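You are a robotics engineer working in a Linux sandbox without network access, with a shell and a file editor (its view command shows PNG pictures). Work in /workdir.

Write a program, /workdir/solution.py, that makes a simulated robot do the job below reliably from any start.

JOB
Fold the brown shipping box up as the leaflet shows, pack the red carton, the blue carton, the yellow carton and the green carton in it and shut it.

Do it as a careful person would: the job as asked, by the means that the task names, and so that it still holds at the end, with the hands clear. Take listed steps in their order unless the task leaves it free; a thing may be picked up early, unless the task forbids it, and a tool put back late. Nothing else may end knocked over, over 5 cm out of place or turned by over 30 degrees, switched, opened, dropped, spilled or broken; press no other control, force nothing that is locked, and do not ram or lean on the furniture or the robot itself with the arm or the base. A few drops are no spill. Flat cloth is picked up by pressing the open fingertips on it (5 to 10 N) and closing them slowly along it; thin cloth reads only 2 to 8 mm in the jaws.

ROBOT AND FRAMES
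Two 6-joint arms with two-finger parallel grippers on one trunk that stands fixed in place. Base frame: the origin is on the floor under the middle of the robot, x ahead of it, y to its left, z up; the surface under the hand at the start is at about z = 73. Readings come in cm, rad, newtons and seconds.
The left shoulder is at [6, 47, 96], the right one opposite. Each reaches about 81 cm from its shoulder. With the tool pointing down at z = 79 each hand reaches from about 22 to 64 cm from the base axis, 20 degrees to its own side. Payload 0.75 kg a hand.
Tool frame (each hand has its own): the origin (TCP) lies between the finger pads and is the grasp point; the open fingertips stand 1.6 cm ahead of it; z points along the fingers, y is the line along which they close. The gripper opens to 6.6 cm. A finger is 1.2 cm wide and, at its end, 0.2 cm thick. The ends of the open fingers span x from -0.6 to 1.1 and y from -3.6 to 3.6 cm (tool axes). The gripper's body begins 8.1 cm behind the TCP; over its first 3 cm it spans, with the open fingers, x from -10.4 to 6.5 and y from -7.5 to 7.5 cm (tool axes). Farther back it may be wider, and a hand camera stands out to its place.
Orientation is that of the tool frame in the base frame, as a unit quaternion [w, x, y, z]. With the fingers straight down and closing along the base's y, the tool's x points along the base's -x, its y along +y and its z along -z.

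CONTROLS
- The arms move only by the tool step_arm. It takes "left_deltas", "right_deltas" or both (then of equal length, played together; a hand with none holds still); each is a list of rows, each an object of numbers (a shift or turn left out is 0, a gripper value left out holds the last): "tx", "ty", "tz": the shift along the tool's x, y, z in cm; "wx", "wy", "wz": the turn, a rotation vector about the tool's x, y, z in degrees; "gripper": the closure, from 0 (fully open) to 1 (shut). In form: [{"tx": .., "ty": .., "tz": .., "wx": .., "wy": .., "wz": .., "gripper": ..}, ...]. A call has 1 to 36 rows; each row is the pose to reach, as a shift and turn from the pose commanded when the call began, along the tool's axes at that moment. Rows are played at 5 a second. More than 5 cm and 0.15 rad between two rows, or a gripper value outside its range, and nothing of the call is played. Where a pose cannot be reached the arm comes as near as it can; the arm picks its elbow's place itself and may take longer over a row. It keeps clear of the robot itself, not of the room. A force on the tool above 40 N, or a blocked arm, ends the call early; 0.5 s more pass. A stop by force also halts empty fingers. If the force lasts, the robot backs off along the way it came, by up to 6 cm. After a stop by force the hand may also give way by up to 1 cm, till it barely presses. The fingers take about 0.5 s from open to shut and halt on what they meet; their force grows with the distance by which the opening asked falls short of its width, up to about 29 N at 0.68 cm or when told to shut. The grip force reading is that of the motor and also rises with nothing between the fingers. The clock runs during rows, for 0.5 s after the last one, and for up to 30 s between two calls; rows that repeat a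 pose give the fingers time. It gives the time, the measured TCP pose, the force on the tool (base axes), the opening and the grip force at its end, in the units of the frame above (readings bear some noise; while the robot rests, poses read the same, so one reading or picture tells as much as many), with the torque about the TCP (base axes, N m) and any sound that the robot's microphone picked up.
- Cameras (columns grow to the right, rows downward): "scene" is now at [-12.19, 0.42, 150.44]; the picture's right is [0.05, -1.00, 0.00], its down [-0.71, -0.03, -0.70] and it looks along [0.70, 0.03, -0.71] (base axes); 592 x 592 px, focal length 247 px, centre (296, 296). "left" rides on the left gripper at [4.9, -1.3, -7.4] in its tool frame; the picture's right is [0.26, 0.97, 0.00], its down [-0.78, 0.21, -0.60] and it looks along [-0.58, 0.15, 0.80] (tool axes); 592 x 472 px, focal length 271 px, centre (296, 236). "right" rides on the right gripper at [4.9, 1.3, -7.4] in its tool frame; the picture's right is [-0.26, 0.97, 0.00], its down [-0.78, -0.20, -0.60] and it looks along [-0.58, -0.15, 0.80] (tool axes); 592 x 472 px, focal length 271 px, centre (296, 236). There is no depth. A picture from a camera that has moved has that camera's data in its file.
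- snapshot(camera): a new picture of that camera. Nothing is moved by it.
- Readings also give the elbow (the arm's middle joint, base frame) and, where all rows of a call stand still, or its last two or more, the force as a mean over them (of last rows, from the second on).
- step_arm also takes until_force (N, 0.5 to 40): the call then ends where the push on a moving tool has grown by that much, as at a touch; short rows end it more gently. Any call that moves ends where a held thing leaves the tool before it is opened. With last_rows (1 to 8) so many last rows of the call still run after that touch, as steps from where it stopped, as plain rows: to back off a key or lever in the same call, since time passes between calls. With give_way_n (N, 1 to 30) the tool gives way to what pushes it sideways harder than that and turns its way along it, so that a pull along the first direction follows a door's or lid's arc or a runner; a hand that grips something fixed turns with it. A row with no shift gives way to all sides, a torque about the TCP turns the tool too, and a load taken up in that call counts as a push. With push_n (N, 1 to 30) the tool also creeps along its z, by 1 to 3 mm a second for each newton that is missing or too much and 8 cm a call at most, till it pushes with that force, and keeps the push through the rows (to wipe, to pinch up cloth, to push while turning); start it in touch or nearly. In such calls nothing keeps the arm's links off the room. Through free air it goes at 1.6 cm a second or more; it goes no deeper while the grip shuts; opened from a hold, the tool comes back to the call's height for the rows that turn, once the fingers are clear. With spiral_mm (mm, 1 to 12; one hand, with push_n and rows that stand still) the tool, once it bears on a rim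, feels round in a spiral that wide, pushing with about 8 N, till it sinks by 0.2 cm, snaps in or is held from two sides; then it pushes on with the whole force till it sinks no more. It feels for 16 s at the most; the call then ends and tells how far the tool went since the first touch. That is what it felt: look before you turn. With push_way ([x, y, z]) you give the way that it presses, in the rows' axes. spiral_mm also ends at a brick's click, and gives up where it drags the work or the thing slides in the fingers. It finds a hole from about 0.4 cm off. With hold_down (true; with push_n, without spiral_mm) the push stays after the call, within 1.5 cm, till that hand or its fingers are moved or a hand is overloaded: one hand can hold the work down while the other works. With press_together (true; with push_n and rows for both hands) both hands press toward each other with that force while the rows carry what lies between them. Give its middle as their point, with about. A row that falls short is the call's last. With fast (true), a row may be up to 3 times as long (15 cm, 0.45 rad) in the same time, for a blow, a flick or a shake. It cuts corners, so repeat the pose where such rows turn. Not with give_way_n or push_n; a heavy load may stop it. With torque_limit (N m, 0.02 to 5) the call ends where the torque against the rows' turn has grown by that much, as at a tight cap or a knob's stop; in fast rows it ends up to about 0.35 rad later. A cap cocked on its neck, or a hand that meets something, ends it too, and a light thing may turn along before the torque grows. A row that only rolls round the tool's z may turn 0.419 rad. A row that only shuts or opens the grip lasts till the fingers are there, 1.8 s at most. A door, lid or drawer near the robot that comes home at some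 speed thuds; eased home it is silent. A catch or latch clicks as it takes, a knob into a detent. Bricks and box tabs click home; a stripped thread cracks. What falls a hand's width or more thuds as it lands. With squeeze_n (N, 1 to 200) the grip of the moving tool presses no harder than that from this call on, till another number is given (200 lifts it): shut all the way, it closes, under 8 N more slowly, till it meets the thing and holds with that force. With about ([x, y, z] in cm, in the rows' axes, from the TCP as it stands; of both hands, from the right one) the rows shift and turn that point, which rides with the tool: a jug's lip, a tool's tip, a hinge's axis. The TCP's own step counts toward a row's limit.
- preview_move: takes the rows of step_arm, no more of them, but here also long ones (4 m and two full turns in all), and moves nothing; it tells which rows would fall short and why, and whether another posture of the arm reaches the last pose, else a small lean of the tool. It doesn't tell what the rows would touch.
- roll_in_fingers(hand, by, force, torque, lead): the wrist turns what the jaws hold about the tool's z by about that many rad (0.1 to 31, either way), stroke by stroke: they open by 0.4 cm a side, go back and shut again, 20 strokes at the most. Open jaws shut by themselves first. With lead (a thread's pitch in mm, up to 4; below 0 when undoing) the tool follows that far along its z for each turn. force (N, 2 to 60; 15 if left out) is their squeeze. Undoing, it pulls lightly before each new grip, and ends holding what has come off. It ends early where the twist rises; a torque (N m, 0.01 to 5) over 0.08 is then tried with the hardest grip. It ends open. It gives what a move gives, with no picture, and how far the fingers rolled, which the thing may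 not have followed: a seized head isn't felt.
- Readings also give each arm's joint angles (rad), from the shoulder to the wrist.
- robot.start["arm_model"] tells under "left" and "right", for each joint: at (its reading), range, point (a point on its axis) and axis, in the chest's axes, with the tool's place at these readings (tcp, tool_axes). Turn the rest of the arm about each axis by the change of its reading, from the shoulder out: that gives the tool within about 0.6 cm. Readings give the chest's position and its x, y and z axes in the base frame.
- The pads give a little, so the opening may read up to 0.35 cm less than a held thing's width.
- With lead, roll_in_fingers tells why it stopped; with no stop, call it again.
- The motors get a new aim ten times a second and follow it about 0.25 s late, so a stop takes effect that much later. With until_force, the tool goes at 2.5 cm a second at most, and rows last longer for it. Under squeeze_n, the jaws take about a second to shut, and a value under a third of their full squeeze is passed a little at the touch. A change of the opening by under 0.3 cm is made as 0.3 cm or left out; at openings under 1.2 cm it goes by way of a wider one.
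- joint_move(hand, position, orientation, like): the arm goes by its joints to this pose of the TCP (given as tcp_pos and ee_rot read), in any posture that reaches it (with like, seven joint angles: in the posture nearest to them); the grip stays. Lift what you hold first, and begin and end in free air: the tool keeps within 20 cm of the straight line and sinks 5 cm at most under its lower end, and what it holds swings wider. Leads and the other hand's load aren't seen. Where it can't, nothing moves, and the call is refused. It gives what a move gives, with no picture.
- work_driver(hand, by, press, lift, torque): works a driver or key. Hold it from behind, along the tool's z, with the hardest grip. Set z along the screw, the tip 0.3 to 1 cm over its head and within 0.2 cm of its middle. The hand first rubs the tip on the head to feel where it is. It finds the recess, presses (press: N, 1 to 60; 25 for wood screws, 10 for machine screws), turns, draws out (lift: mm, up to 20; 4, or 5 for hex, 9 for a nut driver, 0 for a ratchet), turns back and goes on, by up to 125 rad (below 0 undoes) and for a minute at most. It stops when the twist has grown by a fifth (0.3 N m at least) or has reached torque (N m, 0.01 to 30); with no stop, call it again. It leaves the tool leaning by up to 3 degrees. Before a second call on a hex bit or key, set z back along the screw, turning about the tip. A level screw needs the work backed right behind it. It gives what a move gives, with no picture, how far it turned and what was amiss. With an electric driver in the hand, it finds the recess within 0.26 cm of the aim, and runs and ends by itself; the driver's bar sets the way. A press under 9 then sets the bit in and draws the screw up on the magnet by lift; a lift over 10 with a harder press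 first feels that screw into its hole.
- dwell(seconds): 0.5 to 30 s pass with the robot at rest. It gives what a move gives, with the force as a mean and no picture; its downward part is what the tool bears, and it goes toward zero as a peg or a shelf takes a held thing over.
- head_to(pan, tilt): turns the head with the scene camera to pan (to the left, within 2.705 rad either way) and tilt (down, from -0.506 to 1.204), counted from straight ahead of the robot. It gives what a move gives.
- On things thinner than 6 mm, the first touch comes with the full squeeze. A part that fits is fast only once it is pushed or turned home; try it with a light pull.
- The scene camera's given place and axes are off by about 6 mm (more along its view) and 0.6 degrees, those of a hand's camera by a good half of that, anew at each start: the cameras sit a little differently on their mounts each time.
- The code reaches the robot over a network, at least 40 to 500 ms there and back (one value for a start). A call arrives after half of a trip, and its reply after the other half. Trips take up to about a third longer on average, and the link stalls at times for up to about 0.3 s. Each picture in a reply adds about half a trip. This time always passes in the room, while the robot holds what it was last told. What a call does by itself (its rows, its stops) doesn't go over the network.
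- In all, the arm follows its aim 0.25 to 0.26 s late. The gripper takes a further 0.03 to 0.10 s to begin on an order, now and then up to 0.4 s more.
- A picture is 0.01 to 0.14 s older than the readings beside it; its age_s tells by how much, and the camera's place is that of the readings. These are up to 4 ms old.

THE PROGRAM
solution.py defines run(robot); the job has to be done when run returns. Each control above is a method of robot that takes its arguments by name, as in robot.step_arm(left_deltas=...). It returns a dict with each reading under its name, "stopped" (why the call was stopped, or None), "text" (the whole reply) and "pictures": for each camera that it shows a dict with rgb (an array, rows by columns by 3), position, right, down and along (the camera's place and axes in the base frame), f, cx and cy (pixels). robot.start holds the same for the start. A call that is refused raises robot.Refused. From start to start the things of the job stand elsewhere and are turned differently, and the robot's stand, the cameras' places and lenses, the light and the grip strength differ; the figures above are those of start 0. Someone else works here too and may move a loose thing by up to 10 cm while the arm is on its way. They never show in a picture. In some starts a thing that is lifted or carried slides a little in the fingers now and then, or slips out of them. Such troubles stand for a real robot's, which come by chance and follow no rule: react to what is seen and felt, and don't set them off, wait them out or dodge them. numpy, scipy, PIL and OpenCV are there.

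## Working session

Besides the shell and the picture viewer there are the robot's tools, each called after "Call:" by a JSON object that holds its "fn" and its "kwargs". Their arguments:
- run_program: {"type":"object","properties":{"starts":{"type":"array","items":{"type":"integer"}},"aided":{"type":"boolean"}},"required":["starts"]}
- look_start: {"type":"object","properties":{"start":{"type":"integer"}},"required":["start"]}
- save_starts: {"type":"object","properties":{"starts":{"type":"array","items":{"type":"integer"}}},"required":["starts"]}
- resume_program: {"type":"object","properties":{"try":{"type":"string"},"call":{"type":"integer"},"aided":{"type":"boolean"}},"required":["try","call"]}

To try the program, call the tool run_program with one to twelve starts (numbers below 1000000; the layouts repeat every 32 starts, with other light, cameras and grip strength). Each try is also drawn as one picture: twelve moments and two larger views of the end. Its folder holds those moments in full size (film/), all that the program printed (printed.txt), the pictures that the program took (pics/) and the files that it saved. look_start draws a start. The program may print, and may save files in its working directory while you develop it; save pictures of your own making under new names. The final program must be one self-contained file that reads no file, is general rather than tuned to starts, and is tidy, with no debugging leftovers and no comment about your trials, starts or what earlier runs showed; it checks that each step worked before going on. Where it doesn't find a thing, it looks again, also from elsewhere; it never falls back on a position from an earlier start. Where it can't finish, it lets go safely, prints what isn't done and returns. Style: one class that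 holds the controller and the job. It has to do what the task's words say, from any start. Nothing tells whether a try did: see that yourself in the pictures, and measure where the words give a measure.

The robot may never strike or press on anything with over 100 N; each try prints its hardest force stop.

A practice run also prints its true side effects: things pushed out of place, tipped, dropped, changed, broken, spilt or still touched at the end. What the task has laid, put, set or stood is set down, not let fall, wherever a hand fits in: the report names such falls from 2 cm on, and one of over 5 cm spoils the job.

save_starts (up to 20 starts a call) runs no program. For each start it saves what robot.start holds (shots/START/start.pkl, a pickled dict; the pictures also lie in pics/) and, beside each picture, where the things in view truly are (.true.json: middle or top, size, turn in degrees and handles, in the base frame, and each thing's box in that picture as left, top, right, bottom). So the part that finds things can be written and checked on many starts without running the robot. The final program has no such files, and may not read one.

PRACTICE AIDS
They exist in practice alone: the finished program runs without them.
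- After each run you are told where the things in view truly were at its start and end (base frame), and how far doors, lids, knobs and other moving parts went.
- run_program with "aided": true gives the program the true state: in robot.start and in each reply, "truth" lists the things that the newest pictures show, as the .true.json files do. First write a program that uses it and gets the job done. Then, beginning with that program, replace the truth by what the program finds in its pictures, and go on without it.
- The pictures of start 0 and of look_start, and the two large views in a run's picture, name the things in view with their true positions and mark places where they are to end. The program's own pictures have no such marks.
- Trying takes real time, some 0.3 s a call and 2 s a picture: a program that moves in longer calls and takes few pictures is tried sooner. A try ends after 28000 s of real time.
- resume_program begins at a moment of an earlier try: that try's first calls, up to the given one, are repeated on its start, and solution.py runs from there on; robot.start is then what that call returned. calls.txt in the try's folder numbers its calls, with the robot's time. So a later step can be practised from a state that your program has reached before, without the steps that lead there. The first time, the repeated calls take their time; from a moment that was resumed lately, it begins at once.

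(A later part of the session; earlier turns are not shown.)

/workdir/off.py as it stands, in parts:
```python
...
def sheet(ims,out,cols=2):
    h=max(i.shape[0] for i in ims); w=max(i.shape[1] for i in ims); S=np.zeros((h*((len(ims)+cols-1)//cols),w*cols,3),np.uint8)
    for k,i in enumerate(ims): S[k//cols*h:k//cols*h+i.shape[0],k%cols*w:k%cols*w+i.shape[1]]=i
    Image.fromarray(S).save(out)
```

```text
truly, at the start (base frame, cm): brown shipping box middle [38.5, -0.7, 73.1], turned 170.0 degrees; red carton middle [45.5, 25.2, 74.2], turned 57.0 degrees; brown shipping box inside top [38.5, -0.9, 73.3], turned 170.0 degrees; blue carton middle [55.9, 27.8, 74.2], turned 15.0 degrees; yellow carton middle [30.8, -38.5, 73.9], turned 26.0 degrees; green carton middle [34.3, -48.7, 74.1], turned -129.0 degrees; brown shipping box left lid wing middle [45.6, -23.3, 73.1], turned to 0.0 degrees (shut 90.0, open 0.0); brown shipping box lid flap middle [33.1, -30.5, 73.1], turned to 0.0 degrees (shut 90.0, open 0.0); brown shipping box lid middle [34.8, -21.0, 73.1], turned to 0.0 degrees (shut 90.0, open 0.0); brown shipping box left back ear middle [48.5, -13.2, 73.1], turned to 0.0 degrees (shut 90.0, open 0.0); brown shipping box back wall middle [36.6, -11.1, 73.1], turned to -0.0 degrees (shut 90.0, open 0.0); brown shipping box right front ear middle [28.6, 12.0, 73.1], turned to -0.0 degrees (shut 90.0, open 0.0); brown shipping box front wall middle [40.4, 9.7, 73.1], turned to -0.0 degrees (shut 90.0, open 0.0); brown shipping box wall top middle [40.9, 12.4, 73.1], turned to -0.0 degrees (shut 90.0, open 0.0); brown shipping box inner wall middle [41.4, 15.0, 73.1], turned to 0.0 degrees (shut 90.0, open 0.0); brown shipping box right lid wing middle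 [23.9, -19.3, 73.1], turned to 0.0 degrees (shut 90.0, open 0.0)
truly, at the end (base frame, cm): brown shipping box middle [40.2, 15.4, 73.1], turned -179.0 degrees; brown shipping box inside top [40.2, 15.3, 73.3], turned -179.0 degrees; brown shipping box wall top middle [40.0, 23.3, 78.0], turned to 89.0 degrees (shut 90.0, open 0.0); brown shipping box front wall middle [40.0, 23.6, 75.6], turned to 89.4 degrees (shut 90.0, open 0.0); brown shipping box inner wall middle [40.0, 22.9, 75.6], turned to 90.2 degrees (shut 90.0, open 0.0); brown shipping box lid flap middle [40.0, 22.5, 75.3], turned to 85.5 degrees (shut 90.0, open 0.0); brown shipping box right side middle [30.5, 15.2, 75.6], turned to 89.6 degrees (shut 90.0, open 0.0); brown shipping box right lid wing middle [31.1, 14.8, 75.8], turned to 94.0 degrees (shut 90.0, open 0.0); brown shipping box lid middle [40.2, 14.8, 77.6], turned to 94.3 degrees (shut 90.0, open 0.0); brown shipping box left side middle [49.8, 15.7, 75.6], turned to 89.6 degrees (shut 90.0, open 0.0); brown shipping box back wall middle [40.4, 7.2, 75.6], turned to 88.2 degrees (shut 90.0, open 0.0)
truly, parts that move: brown shipping box left lid wing turns from 90 (shut) to 0 (open) degrees: 0 at the start, 0 to 170.4 on the way, 94.8 at the end; brown shipping box lid flap turns from 90 (shut) to 0 (open) degrees: 0 at the start, 0 to 103.5 on the way, 85.5 at the end; brown shipping box lid turns from 90 (shut) to 0 (open) degrees: 0 at the start, -1.9 to 94.3 on the way, 94.3 at the end; brown shipping box left back ear turns from 90 (shut) to 0 (open) degrees: 0 at the start, -30 to 151.3 on the way, 89.5 at the end; brown shipping box back wall turns from 90 (shut) to 0 (open) degrees: -0 at the start, -1.1 to 90.5 on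 the way, 88.2 at the end; brown shipping box right front ear turns from 90 (shut) to 0 (open) degrees: -0 at the start, -33.4 to 154.3 on the way, 89.6 at the end; brown shipping box front wall turns from 90 (shut) to 0 (open) degrees: -0 at the start, -0.1 to 90.5 on the way, 89.4 at the end; brown shipping box wall top turns from 90 (shut) to 0 (open) degrees: -0 at the start, -0 to 96.5 on the way, 89 at the end
The box is folded, packed and shut.

start 185: the program ran to its end; ended at 2356 s after 938 calls; force stops 1, the hardest at 40 N; side effects: none; picture: runs/098_start185/film.png
truly, at the start (base frame, cm): brown shipping box middle [33.3, -10.3, 73.1], turned -167.0 degrees; red carton middle [27.6, 36.7, 74.2], turned 128.0 degrees; brown shipping box inside top [33.4, -10.4, 73.3], turned -167.0 degrees; blue carton middle [40.2, 16.7, 74.2], turned 78.0 degrees; yellow carton middle [27.1, -48.2, 73.9], turned 104.0 degrees; green carton middle [52.6, -44.4, 74.1], turned 17.0 degrees; brown shipping box wall top middle [30.3, 2.7, 73.1], turned to -0.0 degrees (shut 90.0, open 0.0); brown shipping box front wall middle [30.9, 0.0, 73.1], turned to -0.0 degrees (shut 90.0, open 0.0); brown shipping box inner wall middle [29.6, 5.3, 73.1], turned to 0.0 degrees (shut 90.0, open 0.0); brown shipping box left front ear middle [42.6, 3.0, 73.1], turned to -0.0 degrees (shut 90.0, open 0.0); brown shipping box left side middle [45.1, -7.5, 73.1], turned to 0.0 degrees (shut 90.0, open 0.0); brown shipping box lid middle [38.1, -30.3, 73.1], turned to 0.0 degrees (shut 90.0, open 0.0); brown shipping box right lid wing middle [27.4, -33.2, 73.1], turned to 0.0 degrees (shut 90.0, open 0.0); brown shipping box right side middle [21.6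, -13.1, 73.1], turned to 0.0 degrees (shut 90.0, open 0.0); brown shipping box back wall middle [35.8, -20.6, 73.1], turned to -0.0 degrees (shut 90.0, open 0.0); brown shipping box lid flap middle [40.3, -39.7, 73.1], turned to 0.0 degrees (shut 90.0, open 0.0)
truly, at the end (base frame, cm): brown shipping box middle [38.7, 31.7, 73.1], turned 157.0 degrees; red carton middle [42.3, 31.5, 74.5], turned -113.0 degrees; brown shipping box inside top [38.6, 31.6, 73.3], turned 157.0 degrees; blue carton middle [36.5, 34.1, 74.5], turned 158.0 degrees; yellow carton middle [41.7, 27.3, 74.2], turned 165.0 degrees; green carton middle [33.5, 30.7, 74.4], turned 144.0 degrees; brown shipping box lid flap middle [33.4, 19.4, 90.9], turned to 66.5 degrees (shut 90.0, open 0.0); brown shipping box right lid wing middle [25.6, 24.2, 82.9], turned to 95.2 degrees (shut 90.0, open 0.0); brown shipping box lid middle [33.2, 19.0, 82.3], turned to 62.0 degrees (shut 90.0, open 0.0); brown shipping box right side middle [29.8, 35.6, 75.6], turned to 89.5 degrees (shut 90.0, open 0.0); brown shipping box right back ear middle [29.2, 27.3, 75.6], turned to 90.4 degrees (shut 90.0, open 0.0); brown shipping box wall top middle [41.8, 38.9, 77.9], turned to 91.3 degrees (shut 90.0, open 0.0); brown shipping box inner wall middle [41.7, 38.6, 75.6], turned to 87.8 degrees (shut 90.0, open 0.0); brown shipping box left lid wing middle [42.1, 17.0, 82.9], turned to 95.6 degrees (shut 90.0, open 0.0); brown shipping box front wall middle [41.9, 39.2, 75.6], turned to 89.4 degrees (shut 90.0, open 0.0); brown shipping box back wall middle [34.5, 22.1, 73.9], turned to 19.0 degrees (shut 90.0, open 0.0)
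truly, parts that move: brown shipping box wall top turns from 90 (shut) to 0 (open) degrees: -0 at the start, -0 to 97.6 on the way, 91.3 at the end; brown shipping box front wall turns from 90 (shut) to 0 (open) degrees: -0 at the start, -0.1 to 90.5 on the way, 89.4 at the end; brown shipping box inner wall turns from 90 (shut) to 0 (open) degrees: 0 at the start, 0 to 109 on the way, 87.8 at the end; brown shipping box left front ear turns from 90 (shut) to 0 (open) degrees: -0 at the start, -26.7 to 153 on the way, 89.6 at the end; brown shipping box left side turns from 90 (shut) to 0 (open) degrees: 0 at the start, 0 to 145.9 on the way, 89.5 at the end; brown shipping box lid turns from 90 (shut) to 0 (open) degrees: 0 at the start, -2.1 to 112.2 on the way, 62 at the end; brown shipping box right lid wing turns from 90 (shut) to 0 (open) degrees: 0 at the start, 0 to 170.7 on the way, 95.2 at the end; brown shipping box right side turns from 90 (shut) to 0 (open) degrees: 0 at the start, 0 to 149.7 on the way, 89.5 at the end
shutting the lid: stopped in row 10 (left hand): the force on the tool passed its limit at 40 N (the readings are from after the stop); the commanded pose is now the measured one
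shutting the lid: the box is not where it was
shutting the lid: the lid is not seen
moving the box: the box is not where it was
moving the box: the box is not seen
moving the box: the box is not seen
moving the box: the box is not where it was
moving the box: the box is not where it was
moving the box: the box is not seen
moving the box: the box is not where it was
shutting the lid: moving the box did not succeed
shutting the lid: shutting the lid did not succeed
shutting the lid: the lid is not seen
shutting the lid: the box is not seen
shutting the lid: the box is not seen
shutting the lid: the box is not seen
shutting the lid: the box is not seen
shutting the lid: the box is not seen
shutting the lid: the box is not seen
shutting the lid: shutting the lid did not succeed
shutting the lid: the box is not seen
Stopped, as shutting the lid did not succeed. Not done: shutting the lid.

start 168: the program ran to its end; ended at 1493 s after 649 calls; force stops 0; side effects: none; picture: runs/098_start168/film.png
truly, at the start (base frame, cm): brown shipping box middle [41.8, -2.9, 73.1], turned -15.0 degrees; red carton middle [30.4, 24.7, 74.2], turned -174.0 degrees; brown shipping box inside top [41.8, -2.7, 73.3], turned -15.0 degrees; blue carton middle [33.3, 42.9, 74.2], turned 74.0 degrees; yellow carton middle [56.9, -26.1, 73.9], turned -92.0 degrees; green carton middle [53.4, -39.1, 74.1], turned -14.0 degrees; brown shipping box left lid wing middle [36.4, 20.1, 73.1], turned to 0.0 degrees (shut 90.0, open 0.0); brown shipping box lid middle [47.0, 17.0, 73.1], turned to 0.0 degrees (shut 90.0, open 0.0); brown shipping box left back ear middle [32.8, 10.3, 73.1], turned to 0.0 degrees (shut 90.0, open 0.0); brown shipping box back wall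 middle [44.4, 7.3, 73.1], turned to -0.0 degrees (shut 90.0, open 0.0); brown shipping box lid flap middle [49.4, 26.3, 73.1], turned to 0.0 degrees (shut 90.0, open 0.0); brown shipping box left side middle [30.1, 0.1, 73.1], turned to 0.0 degrees (shut 90.0, open 0.0); brown shipping box right lid wing middle [57.8, 14.5, 73.1], turned to 0.0 degrees (shut 90.0, open 0.0); brown shipping box right back ear middle [56.1, 4.2, 73.1], turned to 0.0 degrees (shut 90.0, open 0.0); brown shipping box left front ear middle [27.4, -10.2, 73.1], turned to -0.0 degrees (shut 90.0, open 0.0); brown shipping box right side middle [53.4, -6.0, 73.1], turned to 0.0 degrees (shut 90.0, open 0.0)
truly, at the end (base frame, cm): brown shipping box middle [40.2, -15.4, 73.1], turned -3.0 degrees; red carton middle [43.5, -12.8, 74.5], turned 178.0 degrees; brown shipping box inside top [40.2, -15.3, 73.3], turned -3.0 degrees; blue carton middle [37.3, -12.5, 74.5], turned 178.0 degrees; yellow carton middle [44.2, -18.6, 74.2], turned -3.0 degrees; green carton middle [36.4, -18.4, 74.4], turned -3.0 degrees; brown shipping box wall top middle [39.8, -23.3, 78.0], turned to 89.6 degrees (shut 90.0, open 0.0); brown shipping box left front ear middle [33.1, -22.9, 75.6], turned to 89.6 degrees (shut 90.0, open 0.0); brown shipping box front wall middle [39.8, -23.6, 75.6], turned to 89.4 degrees (shut 90.0, open 0.0); brown shipping box inner wall middle [39.8, -22.9, 75.6], turned to 89.5 degrees (shut 90.0, open 0.0); brown shipping box lid flap middle [39.8, -22.5, 75.3], turned to 86.7 degrees (shut 90.0, open 0.0); brown shipping box left side middle [30.5, -15.0, 75.6], turned to 89.5 degrees (shut 90.0, open 0.0); brown shipping box left lid wing middle [31.1, -14.7, 75.8],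 turned to 92.1 degrees (shut 90.0, open 0.0); brown shipping box right front ear middle [46.5, -23.6, 75.6], turned to 89.6 degrees (shut 90.0, open 0.0); brown shipping box lid middle [40.2, -14.9, 77.6], turned to 93.3 degrees (shut 90.0, open 0.0); brown shipping box right lid wing middle [49.3, -15.5, 75.8], turned to 93.4 degrees (shut 90.0, open 0.0)
truly, parts that move: brown shipping box left lid wing turns from 90 (shut) to 0 (open) degrees: 0 at the start, 0 to 165.3 on the way, 92.1 at the end; brown shipping box lid turns from 90 (shut) to 0 (open) degrees: 0 at the start, -1.7 to 93.3 on the way, 93.3 at the end; brown shipping box left back ear turns from 90 (shut) to 0 (open) degrees: 0 at the start, -35.7 to 154 on the way, 89.5 at the end; brown shipping box back wall turns from 90 (shut) to 0 (open) degrees: -0 at the start, -0.9 to 90.5 on the way, 89.1 at the end; brown shipping box lid flap turns from 90 (shut) to 0 (open) degrees: 0 at the start, 0 to 102.3 on the way, 86.7 at the end; brown shipping box left side turns from 90 (shut) to 0 (open) degrees: 0 at the start, 0 to 148.7 on the way, 89.5 at the end; brown shipping box right lid wing turns from 90 (shut) to 0 (open) degrees: 0 at the start, 0 to 167.6 on the way, 93.4 at the end; brown shipping box right back ear turns from 90 (shut) to 0 (open) degrees: 0 at the start, -30 to 153.6 on the way, 89.5 at the end
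The box is folded, packed and shut.

start 175: the program ran to its end; ended at 1457 s after 634 calls; force stops 0; side effects: none; picture: runs/098_start175/film.png
truly, at the start (base frame, cm): brown shipping box middle [46.6, -0.5, 73.1], turned 180.0 degrees; red carton middle [29.4, 30.0, 74.2], turned 159.0 degrees; brown shipping box inside top [46.6, -0.7, 73.3], turned 180.0 degrees; blue carton middle [33.9, 21.7, 74.2], turned 91.0 degrees; yellow carton middle [26.2, -23.0, 73.9], turned -50.0 degrees; green carton middle [28.3, -50.2, 74.1], turned -92.0 degrees; brown shipping box right back ear middle [34.5, -11.0, 73.1], turned to 0.0 degrees (shut 90.0, open 0.0); brown shipping box right lid wing middle [35.5, -21.4, 73.1], turned to 0.0 degrees (shut 90.0, open 0.0); brown shipping box right side middle [34.6, -0.5, 73.1], turned to 0.0 degrees (shut 90.0, open 0.0); brown shipping box back wall middle [46.6, -11.1, 73.1], turned to -0.0 degrees (shut 90.0, open 0.0); brown shipping box lid middle [46.5, -21.2, 73.1], turned to 0.0 degrees (shut 90.0, open 0.0); brown shipping box right front ear middle [34.7, 10.3, 73.1], turned to -0.0 degrees (shut 90.0, open 0.0); brown shipping box lid flap middle [46.4, -30.8, 73.1], turned to 0.0 degrees (shut 90.0, open 0.0); brown shipping box inner wall middle [46.7, 15.5, 73.1], turned to 0.0 degrees (shut 90.0, open 0.0); brown shipping box wall top middle [46.7, 12.8, 73.1], turned to -0.0 degrees (shut 90.0, open 0.0); brown shipping box front wall middle [46.7, 10.0, 73.1], turned to -0.0 degrees (shut 90.0, open 0.0)
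truly, at the end (base frame, cm): brown shipping box middle [39.8, 16.2, 73.1], turned -178.0 degrees; brown shipping box inside top [39.9, 16.0, 73.3], turned -178.0 degrees; brown shipping box wall top middle [39.6, 24.0, 78.0], turned to 89.7 degrees (shut 90.0, open 0.0); brown shipping box front wall middle [39.6, 24.4, 75.6], turned to 89.4 degrees (shut 90.0, open 0.0); brown shipping box inner wall middle [39.6, 23.7, 75.6], turned to 89.5 degrees (shut 90.0, open 0.0); brown shipping box lid flap middle [39.6, 23.3, 75.3], turned to 87.7 degrees (shut 90.0, open 0.0); brown shipping box right side middle [30.2, 15.9, 75.6], turned to 89.4 degrees (shut 90.0, open 0.0); brown shipping box right lid wing middle [30.8, 15.6, 75.8], turned to 93.8 degrees (shut 90.0, open 0.0); brown shipping box lid middle [39.9, 15.7, 77.6], turned to 92.4 degrees (shut 90.0, open 0.0); brown shipping box left side middle [49.5, 16.5, 75.6], turned to 89.4 degrees (shut 90.0, open 0.0); brown shipping box back wall middle [40.1, 8.0, 75.6], turned to 89.9 degrees (shut 90.0, open 0.0)
truly, parts that move: brown shipping box right back ear turns from 90 (shut) to 0 (open) degrees: 0 at the start, -24 to 154.4 on the way, 89.6 at the end; brown shipping box right lid wing turns from 90 (shut) to 0 (open) degrees: 0 at the start, 0 to 167.8 on the way, 93.8 at the end; brown shipping box right side turns from 90 (shut) to 0 (open) degrees: 0 at the start, 0 to 146.3 on the way, 89.4 at the end; brown shipping box back wall turns from 90 (shut) to 0 (open) degrees: -0 at the start, -0.4 to 90.5 on the way, 89.9 at the end; brown shipping box lid turns from 90 (shut) to 0 (open) degrees: 0 at the start, -0.3 to 92.4 on the way, 92.4 at the end; brown shipping box right front ear turns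 from 90 (shut) to 0 (open) degrees: -0 at the start, -23.8 to 153.5 on the way, 89.6 at the end; brown shipping box lid flap turns from 90 (shut) to 0 (open) degrees: 0 at the start, 0 to 106.4 on the way, 87.7 at the end; brown shipping box inner wall turns from 90 (shut) to 0 (open) degrees: 0 at the start, 0 to 105.2 on the way, 89.5 at the end
The box is folded, packed and shut.

start 188: the program ran to its end; ended at 1534 s after 674 calls; force stops 0; side effects: none; picture: runs/098_start188/film.png
truly, at the start (base frame, cm): brown shipping box middle [34.1, 13.1, 73.1], turned 173.0 degrees; red carton middle [58.8, 28.0, 74.2], turned -98.0 degrees; brown shipping box inside top [34.1, 12.9, 73.3], turned 173.0 degrees; blue carton middle [39.1, 38.1, 74.2], turned 64.0 degrees; yellow carton middle [24.3, -29.4, 73.9], turned -106.0 degrees; green carton middle [53.9, -21.9, 74.1], turned -16.0 degrees; brown shipping box lid middle [31.6, -7.4, 73.1], turned to 0.0 degrees (shut 90.0, open 0.0); brown shipping box left lid wing middle [42.5, -9.0, 73.1], turned to 0.0 degrees (shut 90.0, open 0.0); brown shipping box back wall middle [32.8, 2.6, 73.1], turned to -0.0 degrees (shut 90.0, open 0.0); brown shipping box inner wall middle [36.0, 29.0, 73.1], turned to -0.0 degrees (shut 90.0, open 0.0); brown shipping box wall top middle [35.7, 26.3, 73.1], turned to -0.0 degrees (shut 90.0, open 0.0); brown shipping box left front ear middle [47.4, 22.3, 73.1], turned to -0.0 degrees (shut 90.0, open 0.0); brown shipping box left back ear middle [44.8, 1.2, 73.1], turned to 0.0 degrees (shut 90.0, open 0.0); brown shipping box lid flap middle [30.5, -16.9, 73.1], turned to 0.0 degrees (shut 90.0, open 0.0); brown shipping box front wall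 middle [35.4, 23.6, 73.1], turned to -0.0 degrees (shut 90.0, open 0.0); brown shipping box left side middle [46.1, 11.6, 73.1], turned to 0.0 degrees (shut 90.0, open 0.0)
truly, at the end (base frame, cm): brown shipping box middle [39.9, 14.9, 73.1], turned -178.0 degrees; brown shipping box inside top [39.9, 14.8, 73.3], turned -178.0 degrees; brown shipping box wall top middle [39.5, 22.8, 78.0], turned to 88.9 degrees (shut 90.0, open 0.0); brown shipping box front wall middle [39.5, 23.1, 75.6], turned to 89.4 degrees (shut 90.0, open 0.0); brown shipping box inner wall middle [39.6, 22.4, 75.6], turned to 90.3 degrees (shut 90.0, open 0.0); brown shipping box lid flap middle [39.6, 21.9, 75.5], turned to 85.5 degrees (shut 90.0, open 0.0); brown shipping box right side middle [30.2, 14.5, 75.6], turned to 89.6 degrees (shut 90.0, open 0.0); brown shipping box right lid wing middle [30.8, 14.1, 75.8], turned to 94.0 degrees (shut 90.0, open 0.0); brown shipping box lid middle [39.9, 14.2, 77.7], turned to 94.2 degrees (shut 90.0, open 0.0); brown shipping box left side middle [49.5, 15.3, 75.6], turned to 89.6 degrees (shut 90.0, open 0.0); brown shipping box back wall middle [40.2, 6.7, 75.6], turned to 87.6 degrees (shut 90.0, open 0.0)
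truly, parts that move: brown shipping box lid turns from 90 (shut) to 0 (open) degrees: 0 at the start, -1.9 to 94.2 on the way, 94.2 at the end; brown shipping box left lid wing turns from 90 (shut) to 0 (open) degrees: 0 at the start, 0 to 172 on the way, 95.1 at the end; brown shipping box back wall turns from 90 (shut) to 0 (open) degrees: -0 at the start, -0.6 to 90.5 on the way, 87.6 at the end; brown shipping box inner wall turns from 90 (shut) to 0 (open) degrees: -0 at the start, -0 to 109.4 on the way, 90.3 at the end; brown shipping box wall top turns from 90 (shut) to 0 (open) degrees: -0 at the start, -0 to 97.1 on the way, 88.9 at the end; brown shipping box left front ear turns from 90 (shut) to 0 (open) degrees: -0 at the start, -24.1 to 152.7 on the way, 89.6 at the end; brown shipping box left back ear turns from 90 (shut) to 0 (open) degrees: 0 at the start, -24.4 to 149.6 on the way, 89.4 at the end; brown shipping box lid flap turns from 90 (shut) to 0 (open) degrees: 0 at the start, 0 to 99.4 on the way, 85.5 at the end
The box is folded, packed and shut.

start 191: the program ran to its end; ended at 1493 s after 660 calls; force stops 0; side effects: none; picture: runs/098_start191/film.png
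truly, at the start (base frame, cm): brown shipping box middle [47.7, -3.4, 73.1], turned -167.0 degrees; red carton middle [37.5, 39.2, 74.2], turned -97.0 degrees; brown shipping box inside top [47.7, -3.6, 73.3], turned -167.0 degrees; blue carton middle [54.6, 28.0, 74.2], turned -16.0 degrees; yellow carton middle [35.9, -30.8, 73.9], turned -21.0 degrees; green carton middle [69.0, -36.5, 74.1], turned -100.0 degrees; brown shipping box right back ear middle [38.3, -16.4, 73.1], turned to 0.0 degrees (shut 90.0, open 0.0); brown shipping box right lid wing middle [41.6, -26.3, 73.1], turned to 0.0 degrees (shut 90.0, open 0.0); brown shipping box right side middle [35.9, -6.1, 73.1], turned to 0.0 degrees (shut 90.0, open 0.0); brown shipping box back wall middle [50.0, -13.7, 73.1], turned to -0.0 degrees (shut 90.0, open 0.0); brown shipping box lid middle [52.3, -23.5, 73.1], turned to 0.0 degrees (shut 90.0, open 0.0); brown shipping box right front ear middle [33.5, 4.4, 73.1], turned to -0.0 degrees (shut 90.0, open 0.0); brown shipping box inner wall middle [44.1, 12.2, 73.1], turned to 0.0 degrees (shut 90.0, open 0.0); brown shipping box wall top middle [44.7, 9.6, 73.1], turned to -0.0 degrees (shut 90.0, open 0.0); brown shipping box front wall middle [45.3, 6.9, 73.1], turned to -0.0 degrees (shut 90.0, open 0.0); brown shipping box lid flap middle [54.4, -32.9, 73.1], turned to 0.0 degrees (shut 90.0, open 0.0)
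truly, at the end (base frame, cm): brown shipping box inside top [39.9, 15.3, 73.3], turned -178.0 degrees; brown shipping box wall top middle [39.6, 23.3, 78.0], turned to 89.7 degrees (shut 90.0, open 0.0); brown shipping box front wall middle [39.5, 23.7, 75.6], turned to 89.4 degrees (shut 90.0, open 0.0); brown shipping box inner wall middle [39.6, 23.0, 75.6], turned to 89.4 degrees (shut 90.0, open 0.0); brown shipping box lid flap middle [39.6, 22.6, 75.4], turned to 88.4 degrees (shut 90.0, open 0.0); brown shipping box right lid wing middle [30.8, 14.9, 75.8], turned to 95.2 degrees (shut 90.0, open 0.0); brown shipping box right side middle [30.2, 15.1, 75.6], turned to 89.4 degrees (shut 90.0, open 0.0); brown shipping box lid middle [39.9, 15.0, 77.7], turned to 91.9 degrees (shut 90.0, open 0.0); brown shipping box left side middle [49.5, 15.9, 75.6], turned to 89.4 degrees (shut 90.0, open 0.0); brown shipping box back wall middle [40.2, 7.4, 75.6], turned to 90.2 degrees (shut 90.0, open 0.0)
truly, parts that move: brown shipping box right back ear turns from 90 (shut) to 0 (open) degrees: 0 at the start, -29.7 to 154.1 on the way, 89.7 at the end; brown shipping box right lid wing turns from 90 (shut) to 0 (open) degrees: 0 at the start, 0 to 170.3 on the way, 95.2 at the end; brown shipping box right side turns from 90 (shut) to 0 (open) degrees: 0 at the start, 0 to 148.3 on the way, 89.4 at the end; brown shipping box back wall turns from 90 (shut) to 0 (open) degrees: -0 at the start, -0.9 to 90.5 on the way, 90.2 at the end; brown shipping box lid turns from 90 (shut) to 0 (open) degrees: 0 at the start, -1.9 to 91.9 on the way, 91.9 at the end; brown shipping box right front ear turns from 90 (shut) to 0 (open) degrees: -0 at the start, -29.3 to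 153.9 on the way, 89.6 at the end; brown shipping box inner wall turns from 90 (shut) to 0 (open) degrees: 0 at the start, 0 to 107.8 on the way, 89.4 at the end; brown shipping box wall top turns from 90 (shut) to 0 (open) degrees: -0 at the start, -0 to 97.5 on the way, 89.7 at the end
The box is folded, packed and shut.
```

```bash
cd /workdir; sed -n '/def stand_lid_up/,/# The job/p' final.py; ls runs/098_start185/pics | grep png | tr '\n' ' ' | sed 's/.png//g' | grep -o '6[0-9][0-9]_.*' | cut -c1-900
```

```text
    def stand_lid_up(self):
        """Sweeps the lid over the box with a fingertip, which creases it, and lets it spring back upright."""
        def finger(style, back, lid, reach):
            point = self.on_lid("lid", 12.95 + reach, -0.5, back=back, lid=lid)
            under = np.array([0, -0.52, -2.04]) * (reach == LID)
            return posed(point + under, np.array([0, -0.67, -0.74]), X, style, 0)

        def sweep(style):
            poses = [finger(style, *station) for station in (
                (10, 0, LID), (30, 0, LID), (50, 0, LID), (68, 0, LID), (80, 10, 11), (88, 20, 8), (90, 35, 7),
                (90, 48, 7), (90, 58, 7), (90, 66, 7))]
            return [moved(poses[0], 3 * Y + 6 * Z), moved(poses[0], 3 * Y + Z), *poses]

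        def hold(style):
            pose = posed(np.array([0, -7.8 + 0.55, 5.1]), -Z, -Y, style, 5)
            return [moved(pose, 4 * Z - 2 * Y), moved(pose, 0.5 * Z), pose, pressed(pose, 20)]

        self.hold_front(SWEEP_SPOT)
        self.survey_lid()
        style = self.approach(self.rear, sweep, styles(0, 15, -15))
        poses, grip = sweep(style), self.aimed(self.fore)
        self.go(self.fore, pressed(grip, 0), swung(pressed(grip, 3), -8.3 * Y, X, 8), swing=0.03)
        self.go(self.rear, *poses[1:3])
        self.move({self.fore: [pressed(grip, 0), grip], self.rear: poses[3:4]}, swing=0.03)
        self.expect("back", 28, 2)
        self.let_go(self.fore)
        self.go(self.fore, *hold(self.approach(self.fore, hold, styles(45, 38, 30), 0.15)), step=1)
        self.go(self.rear, *poses[4:], step=1)
        self.expect("back", 50)
        self.expect("lid", 36)
        self.go(self.rear, *poses[-2:5:-1], finger(style, 60, 30, 11), finger(style, 45, 25, 13), step=1.2)
        self.go(self.rear, moved(self.aimed(self.rear), 5 * Y + 2 * Z))
        self.let_go(*HANDS)
        self.gauge_lid()

    def gauge_lid(self):
        """Measures the back wall and the lid from the side."""
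        self.loosen(PLACE, (0.6, 0.6, 2))
        self.observe("scene", "back", "lid", "flap")
        self.take_view(self.fore, np.array([0, 5, 6]), np.array([14, -14, 30]), (X - Y, -Y, X))
        if not self.observe(self.fore, "back", "lid", "flap"):
            raise RuntimeError("the lid is not seen")
        self.park(self.fore)

    def tuck_lid(self):
        """The fore hand takes the lid's front corner in its jaws, draws it down and tucks the flap in."""
        def corner(style, back, lid, behind, tilt, gap=JAW, down=0):
            c, s = cos_sin(tilt)
            point = self.on_lid("lid", 28.25 - behind, 0, back=back, lid=lid)
            return posed(point - (Y * c + Z * s) * gap / 2, Y * s - Z * c, X, style, gap, -down * Z)

        def tucking(style, lid, flap, reach=2.3, off=0.0):
            angles = {"back": 90, "lid": lid, "flap": flap}
            across = self.on_lid("lid", 24.25, 0, **angles) - self.on_lid("flap", 28.25 + reach, -off, **angles)
            pose = corner(style, 90, lid, 4, bearing(*across[1:]), min(JAW, np.linalg.norm(across)))
            return pose._replace(push=max(0, flap - 71) / 12 * Y)

        def way(style):
            back, lid = self.angle("back"), self.angle("lid")
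            high, start = (moved(corner(style, back, lid, 2, tilt), 1.2 * Y) for tilt in (20, 0))
            return [moved(high, 9 * Z), moved(start, 4.5 * Z), start,
                    *(moved(corner(style, *station), -lead * Y) for *station, lead in (
                        (65, 42, 2.3, 0, 0), (78, 50, 2.8, 0, 0.3), (87, 58, 3.4, 3, 0.6), (90, 66, 4, 8, 0.6))),
                    tucking(style, 70, 112), tucking(style, 80, 112)]

        def backstop(style, off=0, up=0, force=0):
            return posed(np.array([0, 8.3 + 0.8 + off, 3.2 + up]), -Z, Y, style, 5, -force * Y)

        self.bring(SHUT_SPOT, 1.5)
        self.let_go(*HANDS)
        self.press_front()
        style = self.approach(self.fore, way, styles(0, 12))
        self.go(self.fore, *way(style)[:-2], step=1.2)
        self.expect("back", 86)
        self.expect("lid", 68)
        behind = partial(backstop, self.choose(self.rear, lambda style: [backstop(style, 3, 4), backstop(style)],
                                               styles(45, 55, 25), 0.15))
        self.travel(self.rear, behind(3, 4))
        self.go(self.rear, behind(1), behind(), step=0.8)
        self.go(self.fore, tucking(style, 69, 71, 2.8, 0.3), step=0.6)
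        flaps = 85, 100, 112
        self.move({self.fore: [tucking(style, 70, flap) for flap in flaps],
                   self.rear: [behind(force=(flap - 71) / 12) for flap in flaps]}, step=0.3, swing=0.04)
        self.go(self.fore, tucking(style, 75, 112), tucking(style, 80, 112), step=0.4)
        self.move({self.fore: [corner(style, 90, 80, 4, 12, JAW, 3)], self.rear: [behind()]}, step=0.5)
        self.go(self.fore, corner(style, 90, 85, 4, 6, JAW, 5), *[corner(style, 90, 90, 4, 3, JAW, 12)] * 4, step=0.5)
        self.move({self.fore: [corner(style, 90, 90, 4, 3), moved(corner(style, 90, 90, 4, 3), 6 * Z)],
                   self.rear: [behind(3, 4)]}, step=0.8)
        for name in ("back", "lid", "flap"):
            self.expect(name, 89, 3)
        self.let_go(*HANDS)
        self.wait(3)
        self.gauge_lid()

    # The job
600_left 609_left 611_scene 613_right 623_right 625_scene 627_right 636_right 639_left 641_scene 643_left 649_right 652_right 660_left 671_scene 673_left 676_left 685_left 688_left 692_left 707_scene 709_left 713_left 717_scene 719_left 723_left 727_left 729_scene 731_left 734_left 738_left 756_scene 758_left 760_scene 762_left 764_scene 766_left 770_left 773_scene 775_left 777_scene 779_left 781_scene 783_left 785_scene 786_scene 788_left 790_scene 792_left 794_scene 796_left 798_scene 799_scene 801_left 803_scene 805_left 809_left 812_scene 814_left 816_scene 818_left 822_left 825_scene 827_left 829_scene 831_left 833_scene 835_left 837_scene 838_scene 840_left 842_scene 844_left 848_left 851_scene 853_left 855_scene 857_left 859_scene 861_left 864_scene 866_left 869_left 878_left 881_left 885_left 899_scene 901_left 903_scene 905_left 907_scene 909_left 911_scene 913_left 915_scene 91
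```

```bash
cd /workdir; python3 - <<'E'
from off import *
r='runs/098_start185/pics/'
ims=[]
for n in ['671_scene','673_left','676_left','685_left','688_left','692_left','707_scene','709_left','713_left','717_scene','719_left','723_left','727_left','729_scene','731_left','734_left','738_left','756_scene','758_left','760_scene']:
    im=np.array(Image.open(r+n+'.png').convert('RGB'))
    if 'scene' in n: im=cv2.resize(im[200:390,150:388],(592,472))
    im=im[:472,:592].copy(); cv2.putText(im,n,(5,24),0,.9,(255,0,255),2); ims.append(cv2.resize(im,(370,295)))
sheet(ims,'v.png',5)
E
sed -n 590,690p runs/098_start185/calls.txt | awk '{printf "%s:%s%s ", $1,$2,substr($4,1,2)}'
```

```text
590:1486.9st 591:1488.1st 592:1489.6st 593:1492.5st 594:1496.1st 595:1496.4sn 596:1503.7st 597:1504.7st 598:1505.0sn 599:1508.1st 600:1510.0st 601:1512.5st 602:1514.5st 603:1516.0st 604:1519.5st 605:1522.3st 606:1522.6sn 607:1526.0st 608:1533.9st 609:1538.6st 610:1540.2st 611:1542.3st 612:1543.8st 613:1545.4st 614:1546.9st 615:1549.5st 616:1553.2st 617:1553.6sn 618:1558.0st 619:1558.3sn 620:1562.8st 621:1566.4st 622:1566.7sn 623:1568.7st 624:1569.9st 625:1571.4st 626:1575.6st 627:1577.7st 628:1579.1st 629:1582.6st 630:1586.0st 631:1586.3sn 632:1590.2st 633:1592.3st 634:1592.7sn 635:1599.1st 636:1601.2st 637:1604.8st 638:1605.1sn 639:1612.6st 640:1615.9st 641:1617.0st 642:1619.4st 643:1620.7st 644:1622.7st 645:1624.8st 646:1626.3st 647:1628.5st 648:1632.4st 649:1636.0st 650:1639.3st 651:1643.2dw 652:1643.5sn 653:1647.9st 654:1648.2sn 655:1653.0st 656:1655.2st 657:1656.2st 658:1656.5sn 659:1660.0st 660:1661.1jo 661:1663.4st 662:1663.7sn 663:1667.6st 664:1667.9sn 665:1673.1st 666:1675.3st 667:1676.4st 668:1676.7sn 669:1683.1st 670:1684.6st 671:1688.1st 672:1688.5sn 673:1692.3st 674:1692.7sn 675:1696.7st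 676:1697.1sn 677:1702.2st 678:1704.4st 679:1704.7sn 680:1711.1st 681:1713.8st 682:1717.3st 683:1717.6sn 684:1723.8st 685:1724.9jo 686:1728.2st 687:1729.2st 688:1731.7st 689:1733.5st 690:1735.5st 
```

View /workdir/v.png

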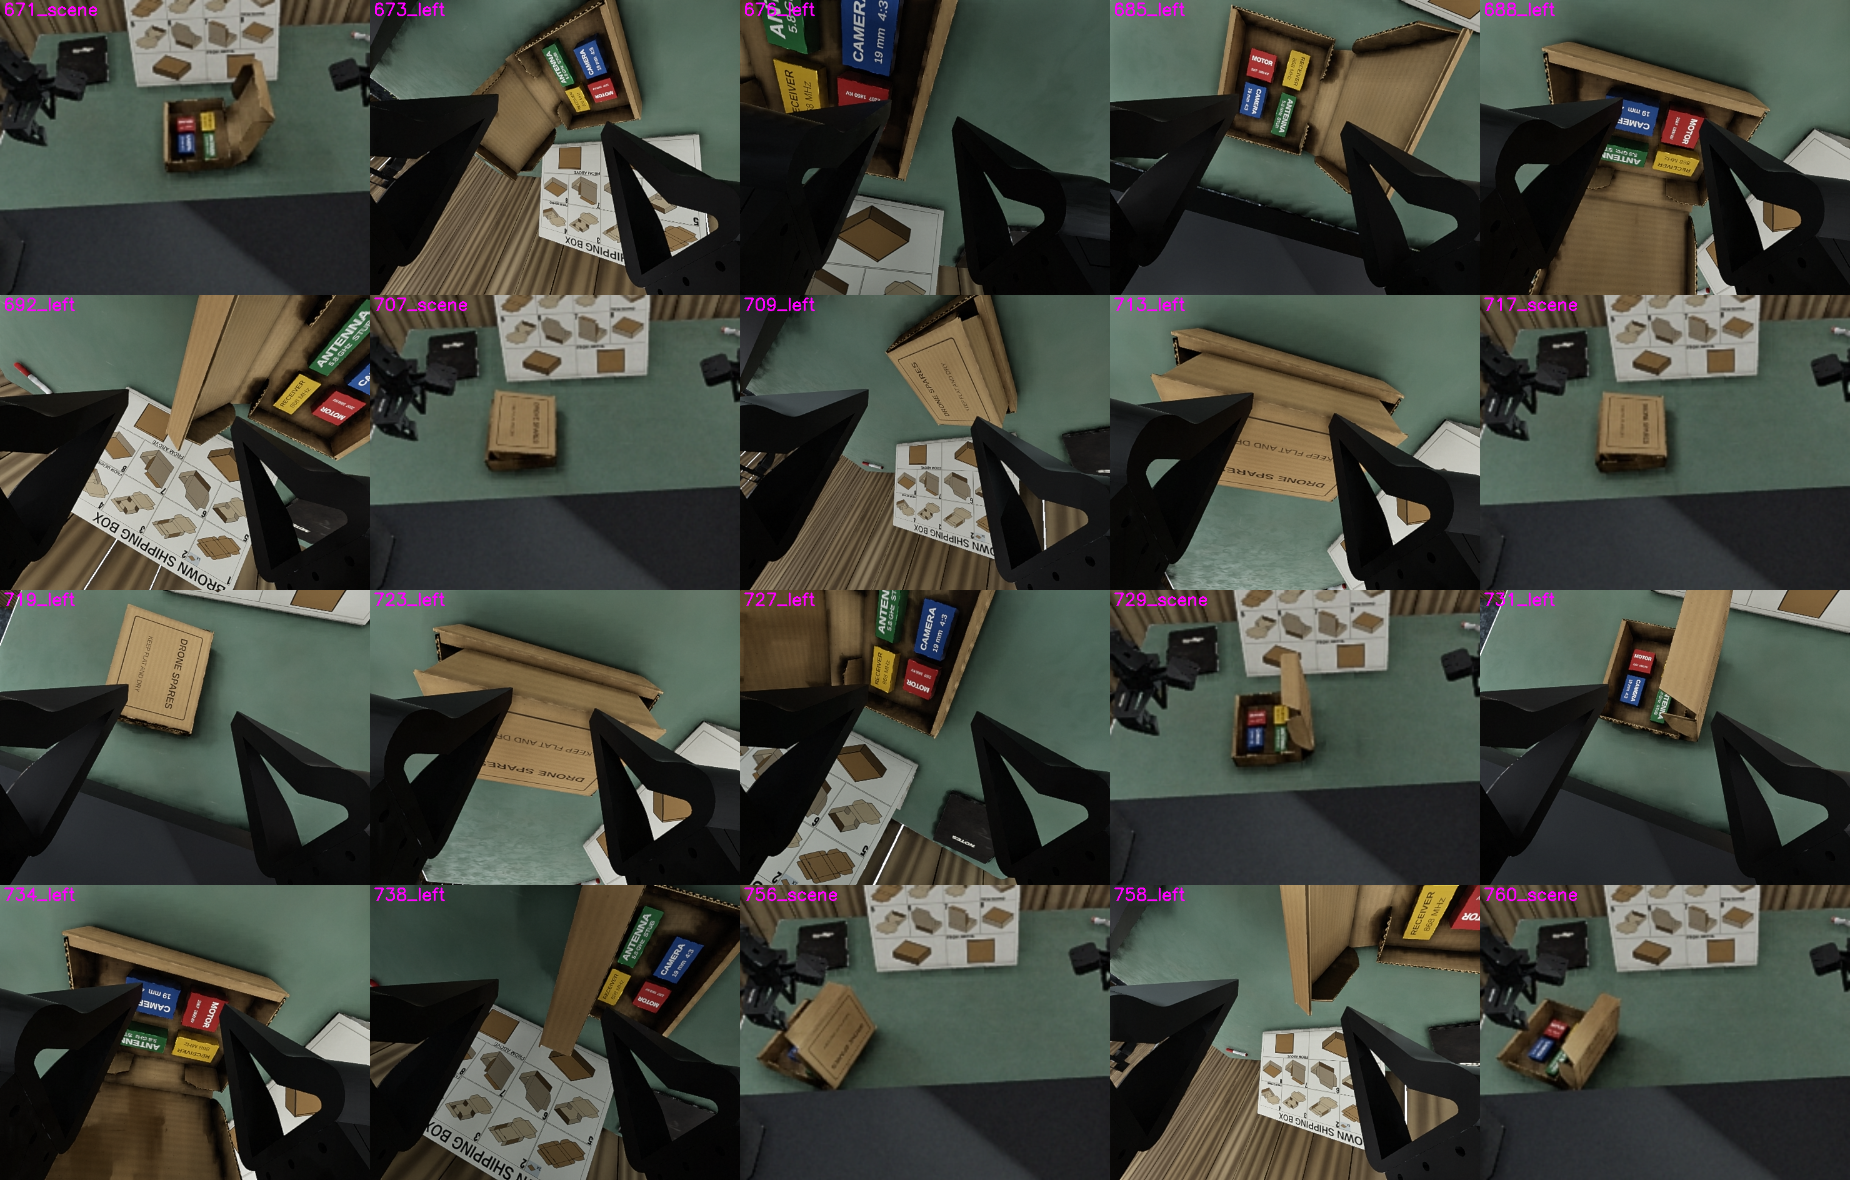

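```bash
cd /workdir; python3 - <<'E'
from off import *
r='runs/098_start185/pics/'
ims=[]
for n,b in [('707_scene',(200,250,300,330)),('709_left',(220,0,470,200)),('713_left',(60,30,500,380)),('719_left',(120,0,420,240)),('692_left',(150,0,592,350)),('685_left',(150,0,592,350))]:
    im=np.array(Image.open(r+n+'.png').convert('RGB'))
    im=cv2.resize(im[b[1]:b[3],b[0]:b[2]],(600,480),interpolation=cv2.INTER_CUBIC); im=(255*(im/255)**.7).astype(np.uint8)
    cv2.putText(im,n,(5,24),0,.9,(255,0,255),2); ims.append(im)
sheet(ims,'v.png',3)
E
cat > solution.py <<'E'
def run(robot):
    print({k: v for k, v in robot.start.items() if k.endswith(("pos", "force", "width")) or k in ("time", "stopped")})
    for c in ("left", "right", "scene"):
        r = robot.snapshot(camera=c)
    for t in r["truth"]:
        print(t["name"][-16:], t.get("centre"), {k: v for k, v in t.items() if k not in ("name", "centre", "box", "size", "handles")})
E
sed -n 1,60p wrap.py
```

```text
"""Development wrapper: logs estimates against the truth, saves checkpoints."""
import copy,pickle,sys,time,traceback,os
import numpy as np
import final
from final import *
np.set_printoptions(precision=2,suppress=True,linewidth=200)
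SH={'near wall':'nW','far wall':'fW','near front ear':'nfe','far front ear':'ffe','near back ear':'nbe','far back ear':'fbe','front':'fr','top':'top','inner':'in','back':'bk','lid':'lid','flap':'flap','near wing':'nwg','far wing':'fwg'}
def tname(name,m):
    side={'near':'right','far':'left'} if m>0 else {'near':'left','far':'right'}
    w=name.split()
    if w[0] in side: return side[w[0]]+' '+{'wall':'side','wing':'lid wing'}.get(w[1],' '.join(w[1:]))
    return {'front':'front wall','top':'wall top','inner':'inner wall','back':'back wall','lid':'lid','flap':'lid flap'}[name]
class Proxy:
    def __init__(s,robot,d): s.robot=robot; s.d=d; s.start=robot.start; s.Refused=robot.Refused
    def __getattr__(s,name):
        f=getattr(s.robot,name)
        def call(**k):
            if time.time()-s.d.t0>s.d.budget: raise KeyboardInterrupt
            s.d.n+=1; t=time.time(); r=f(**k); s.d.spent[name]=s.d.spent.get(name,0)+np.array([1,time.time()-t]); s.d.after(name,k,r); return r
        return call
SKIP=('robot','out','marks','file','depth','shots','stop_at','t0','budget','spent','troubles')
class Dev(BoxPacker):
    def __init__(s,robot,src=None):
        s.n=0; s.truth={}; s.marks={}; s.out={}; s.file=open('log.txt','w',buffering=1); s.depth=0; s.stage=0; s.stop_at=None; s.newest={}
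        if robot.start['time']>.1:
            old=pickle.load(open(f'/workdir/runs/{src}/marks.pkl','rb'))
            n=max(k for k,v in old['out'].items() if v['time']<=robot.start['time']+.02)
            s.marks={k:v for k,v in old['marks'].items() if k<=n}; s.out={k:v for k,v in old['out'].items() if k<=n}
            s.adrift=set(HANDS); s.clicks=0; s.locked=(); s.__dict__.update(copy.deepcopy(s.marks[n])); s.robot=Proxy(robot,s); s.n=n; s.say(f'resumed {src} at {n} stage {s.stage}')
        else:
            s.take(robot.start); BoxPacker.__init__(s,Proxy(robot,s))
    def say(s,*a): print(*a); print(*a,file=s.file)
    def note(s,*a): print(' '*s.depth+' '.join(map(str,a)),file=s.file)
    def mark(s):
        s.reading={k:v for k,v in s.reading.items() if k not in('pictures','truth','arm_model')}
        s.marks[s.n]=copy.deepcopy({k:v for k,v in s.__dict__.items() if k not in SKIP and not callable(v)})
    def take(s,r):
        s.newest={t['name'].replace('brown shipping box','').strip() or 'box':t for t in r.get('truth') or []}
        s.truth.update(s.newest)
    def tplace(s):
        b=s.truth['box']; return np.array([b['centre'][0],s.mirror*b['centre'][1],(b['yaw'] if s.mirror>0 else 180-b['yaw'])%360])
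    def tangle(s,k): return s.truth.get(tname(k,s.mirror),{}).get('now',np.nan)
    def tstr(s):
        if 'box' not in s.truth: return ''
        return f"{s.tplace()} t{s.truth['box']['tilt']} "+' '.join(f"{SH[k]}={s.tangle(k):.0f}{'' if tname(k,s.mirror) in s.newest else '?'}" for k in CREASES if abs(s.tangle(k))>=1.5)
    def estr(s):
        if 'box' not in s.truth: return f'{s.state[PLACE]} '+' '.join(f'{SH[k]}={s.angle(k):.0f}' for k in CREASES if abs(s.angle(k))>=1.5)
        return f"err {s.state[PLACE]-s.tplace()} "+' '.join(f"{SH[k]}={s.angle(k):.0f}/{s.tangle(k):.0f}" for k in CREASES if abs(s.angle(k)-s.tangle(k))>2.5)
    def after(s,name,k,r):
        s.take(r); o=f'#{s.n} '
        s.out[s.n]=dict(time=r['time'] if 'time' in r else np.nan,name=name,truth=s.newest,reading={a:b for a,b in r.items() if a not in('pictures','truth','text')},
                        args={a:b for a,b in k.items() if 'deltas' not in a})
        odd=[l for l in r['text'].split('\n') if l and not l.startswith(('time','left_','right_','chest','head','left joints','right joints','truth','stops so far','stopped in'))]
        if name=='snapshot': o+='snap '+k['camera']; odd=[]
        else:
            old=s.reading; s.reading=r
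            for h in HANDS:
                if h+'_deltas' in k:
                    p=s.reached(h); o+=f"{h[0].upper()}{len(k[h+'_deltas'])} {p.tip} e{p.tip-s.aimed(h).tip} F{(np.array(r[h+'_contact_force'])@s.box_frame()[1]).round(0)} w{p.gap:.1f}/{r[h+'_finger_force']:.0f} "
            s.reading=old
```

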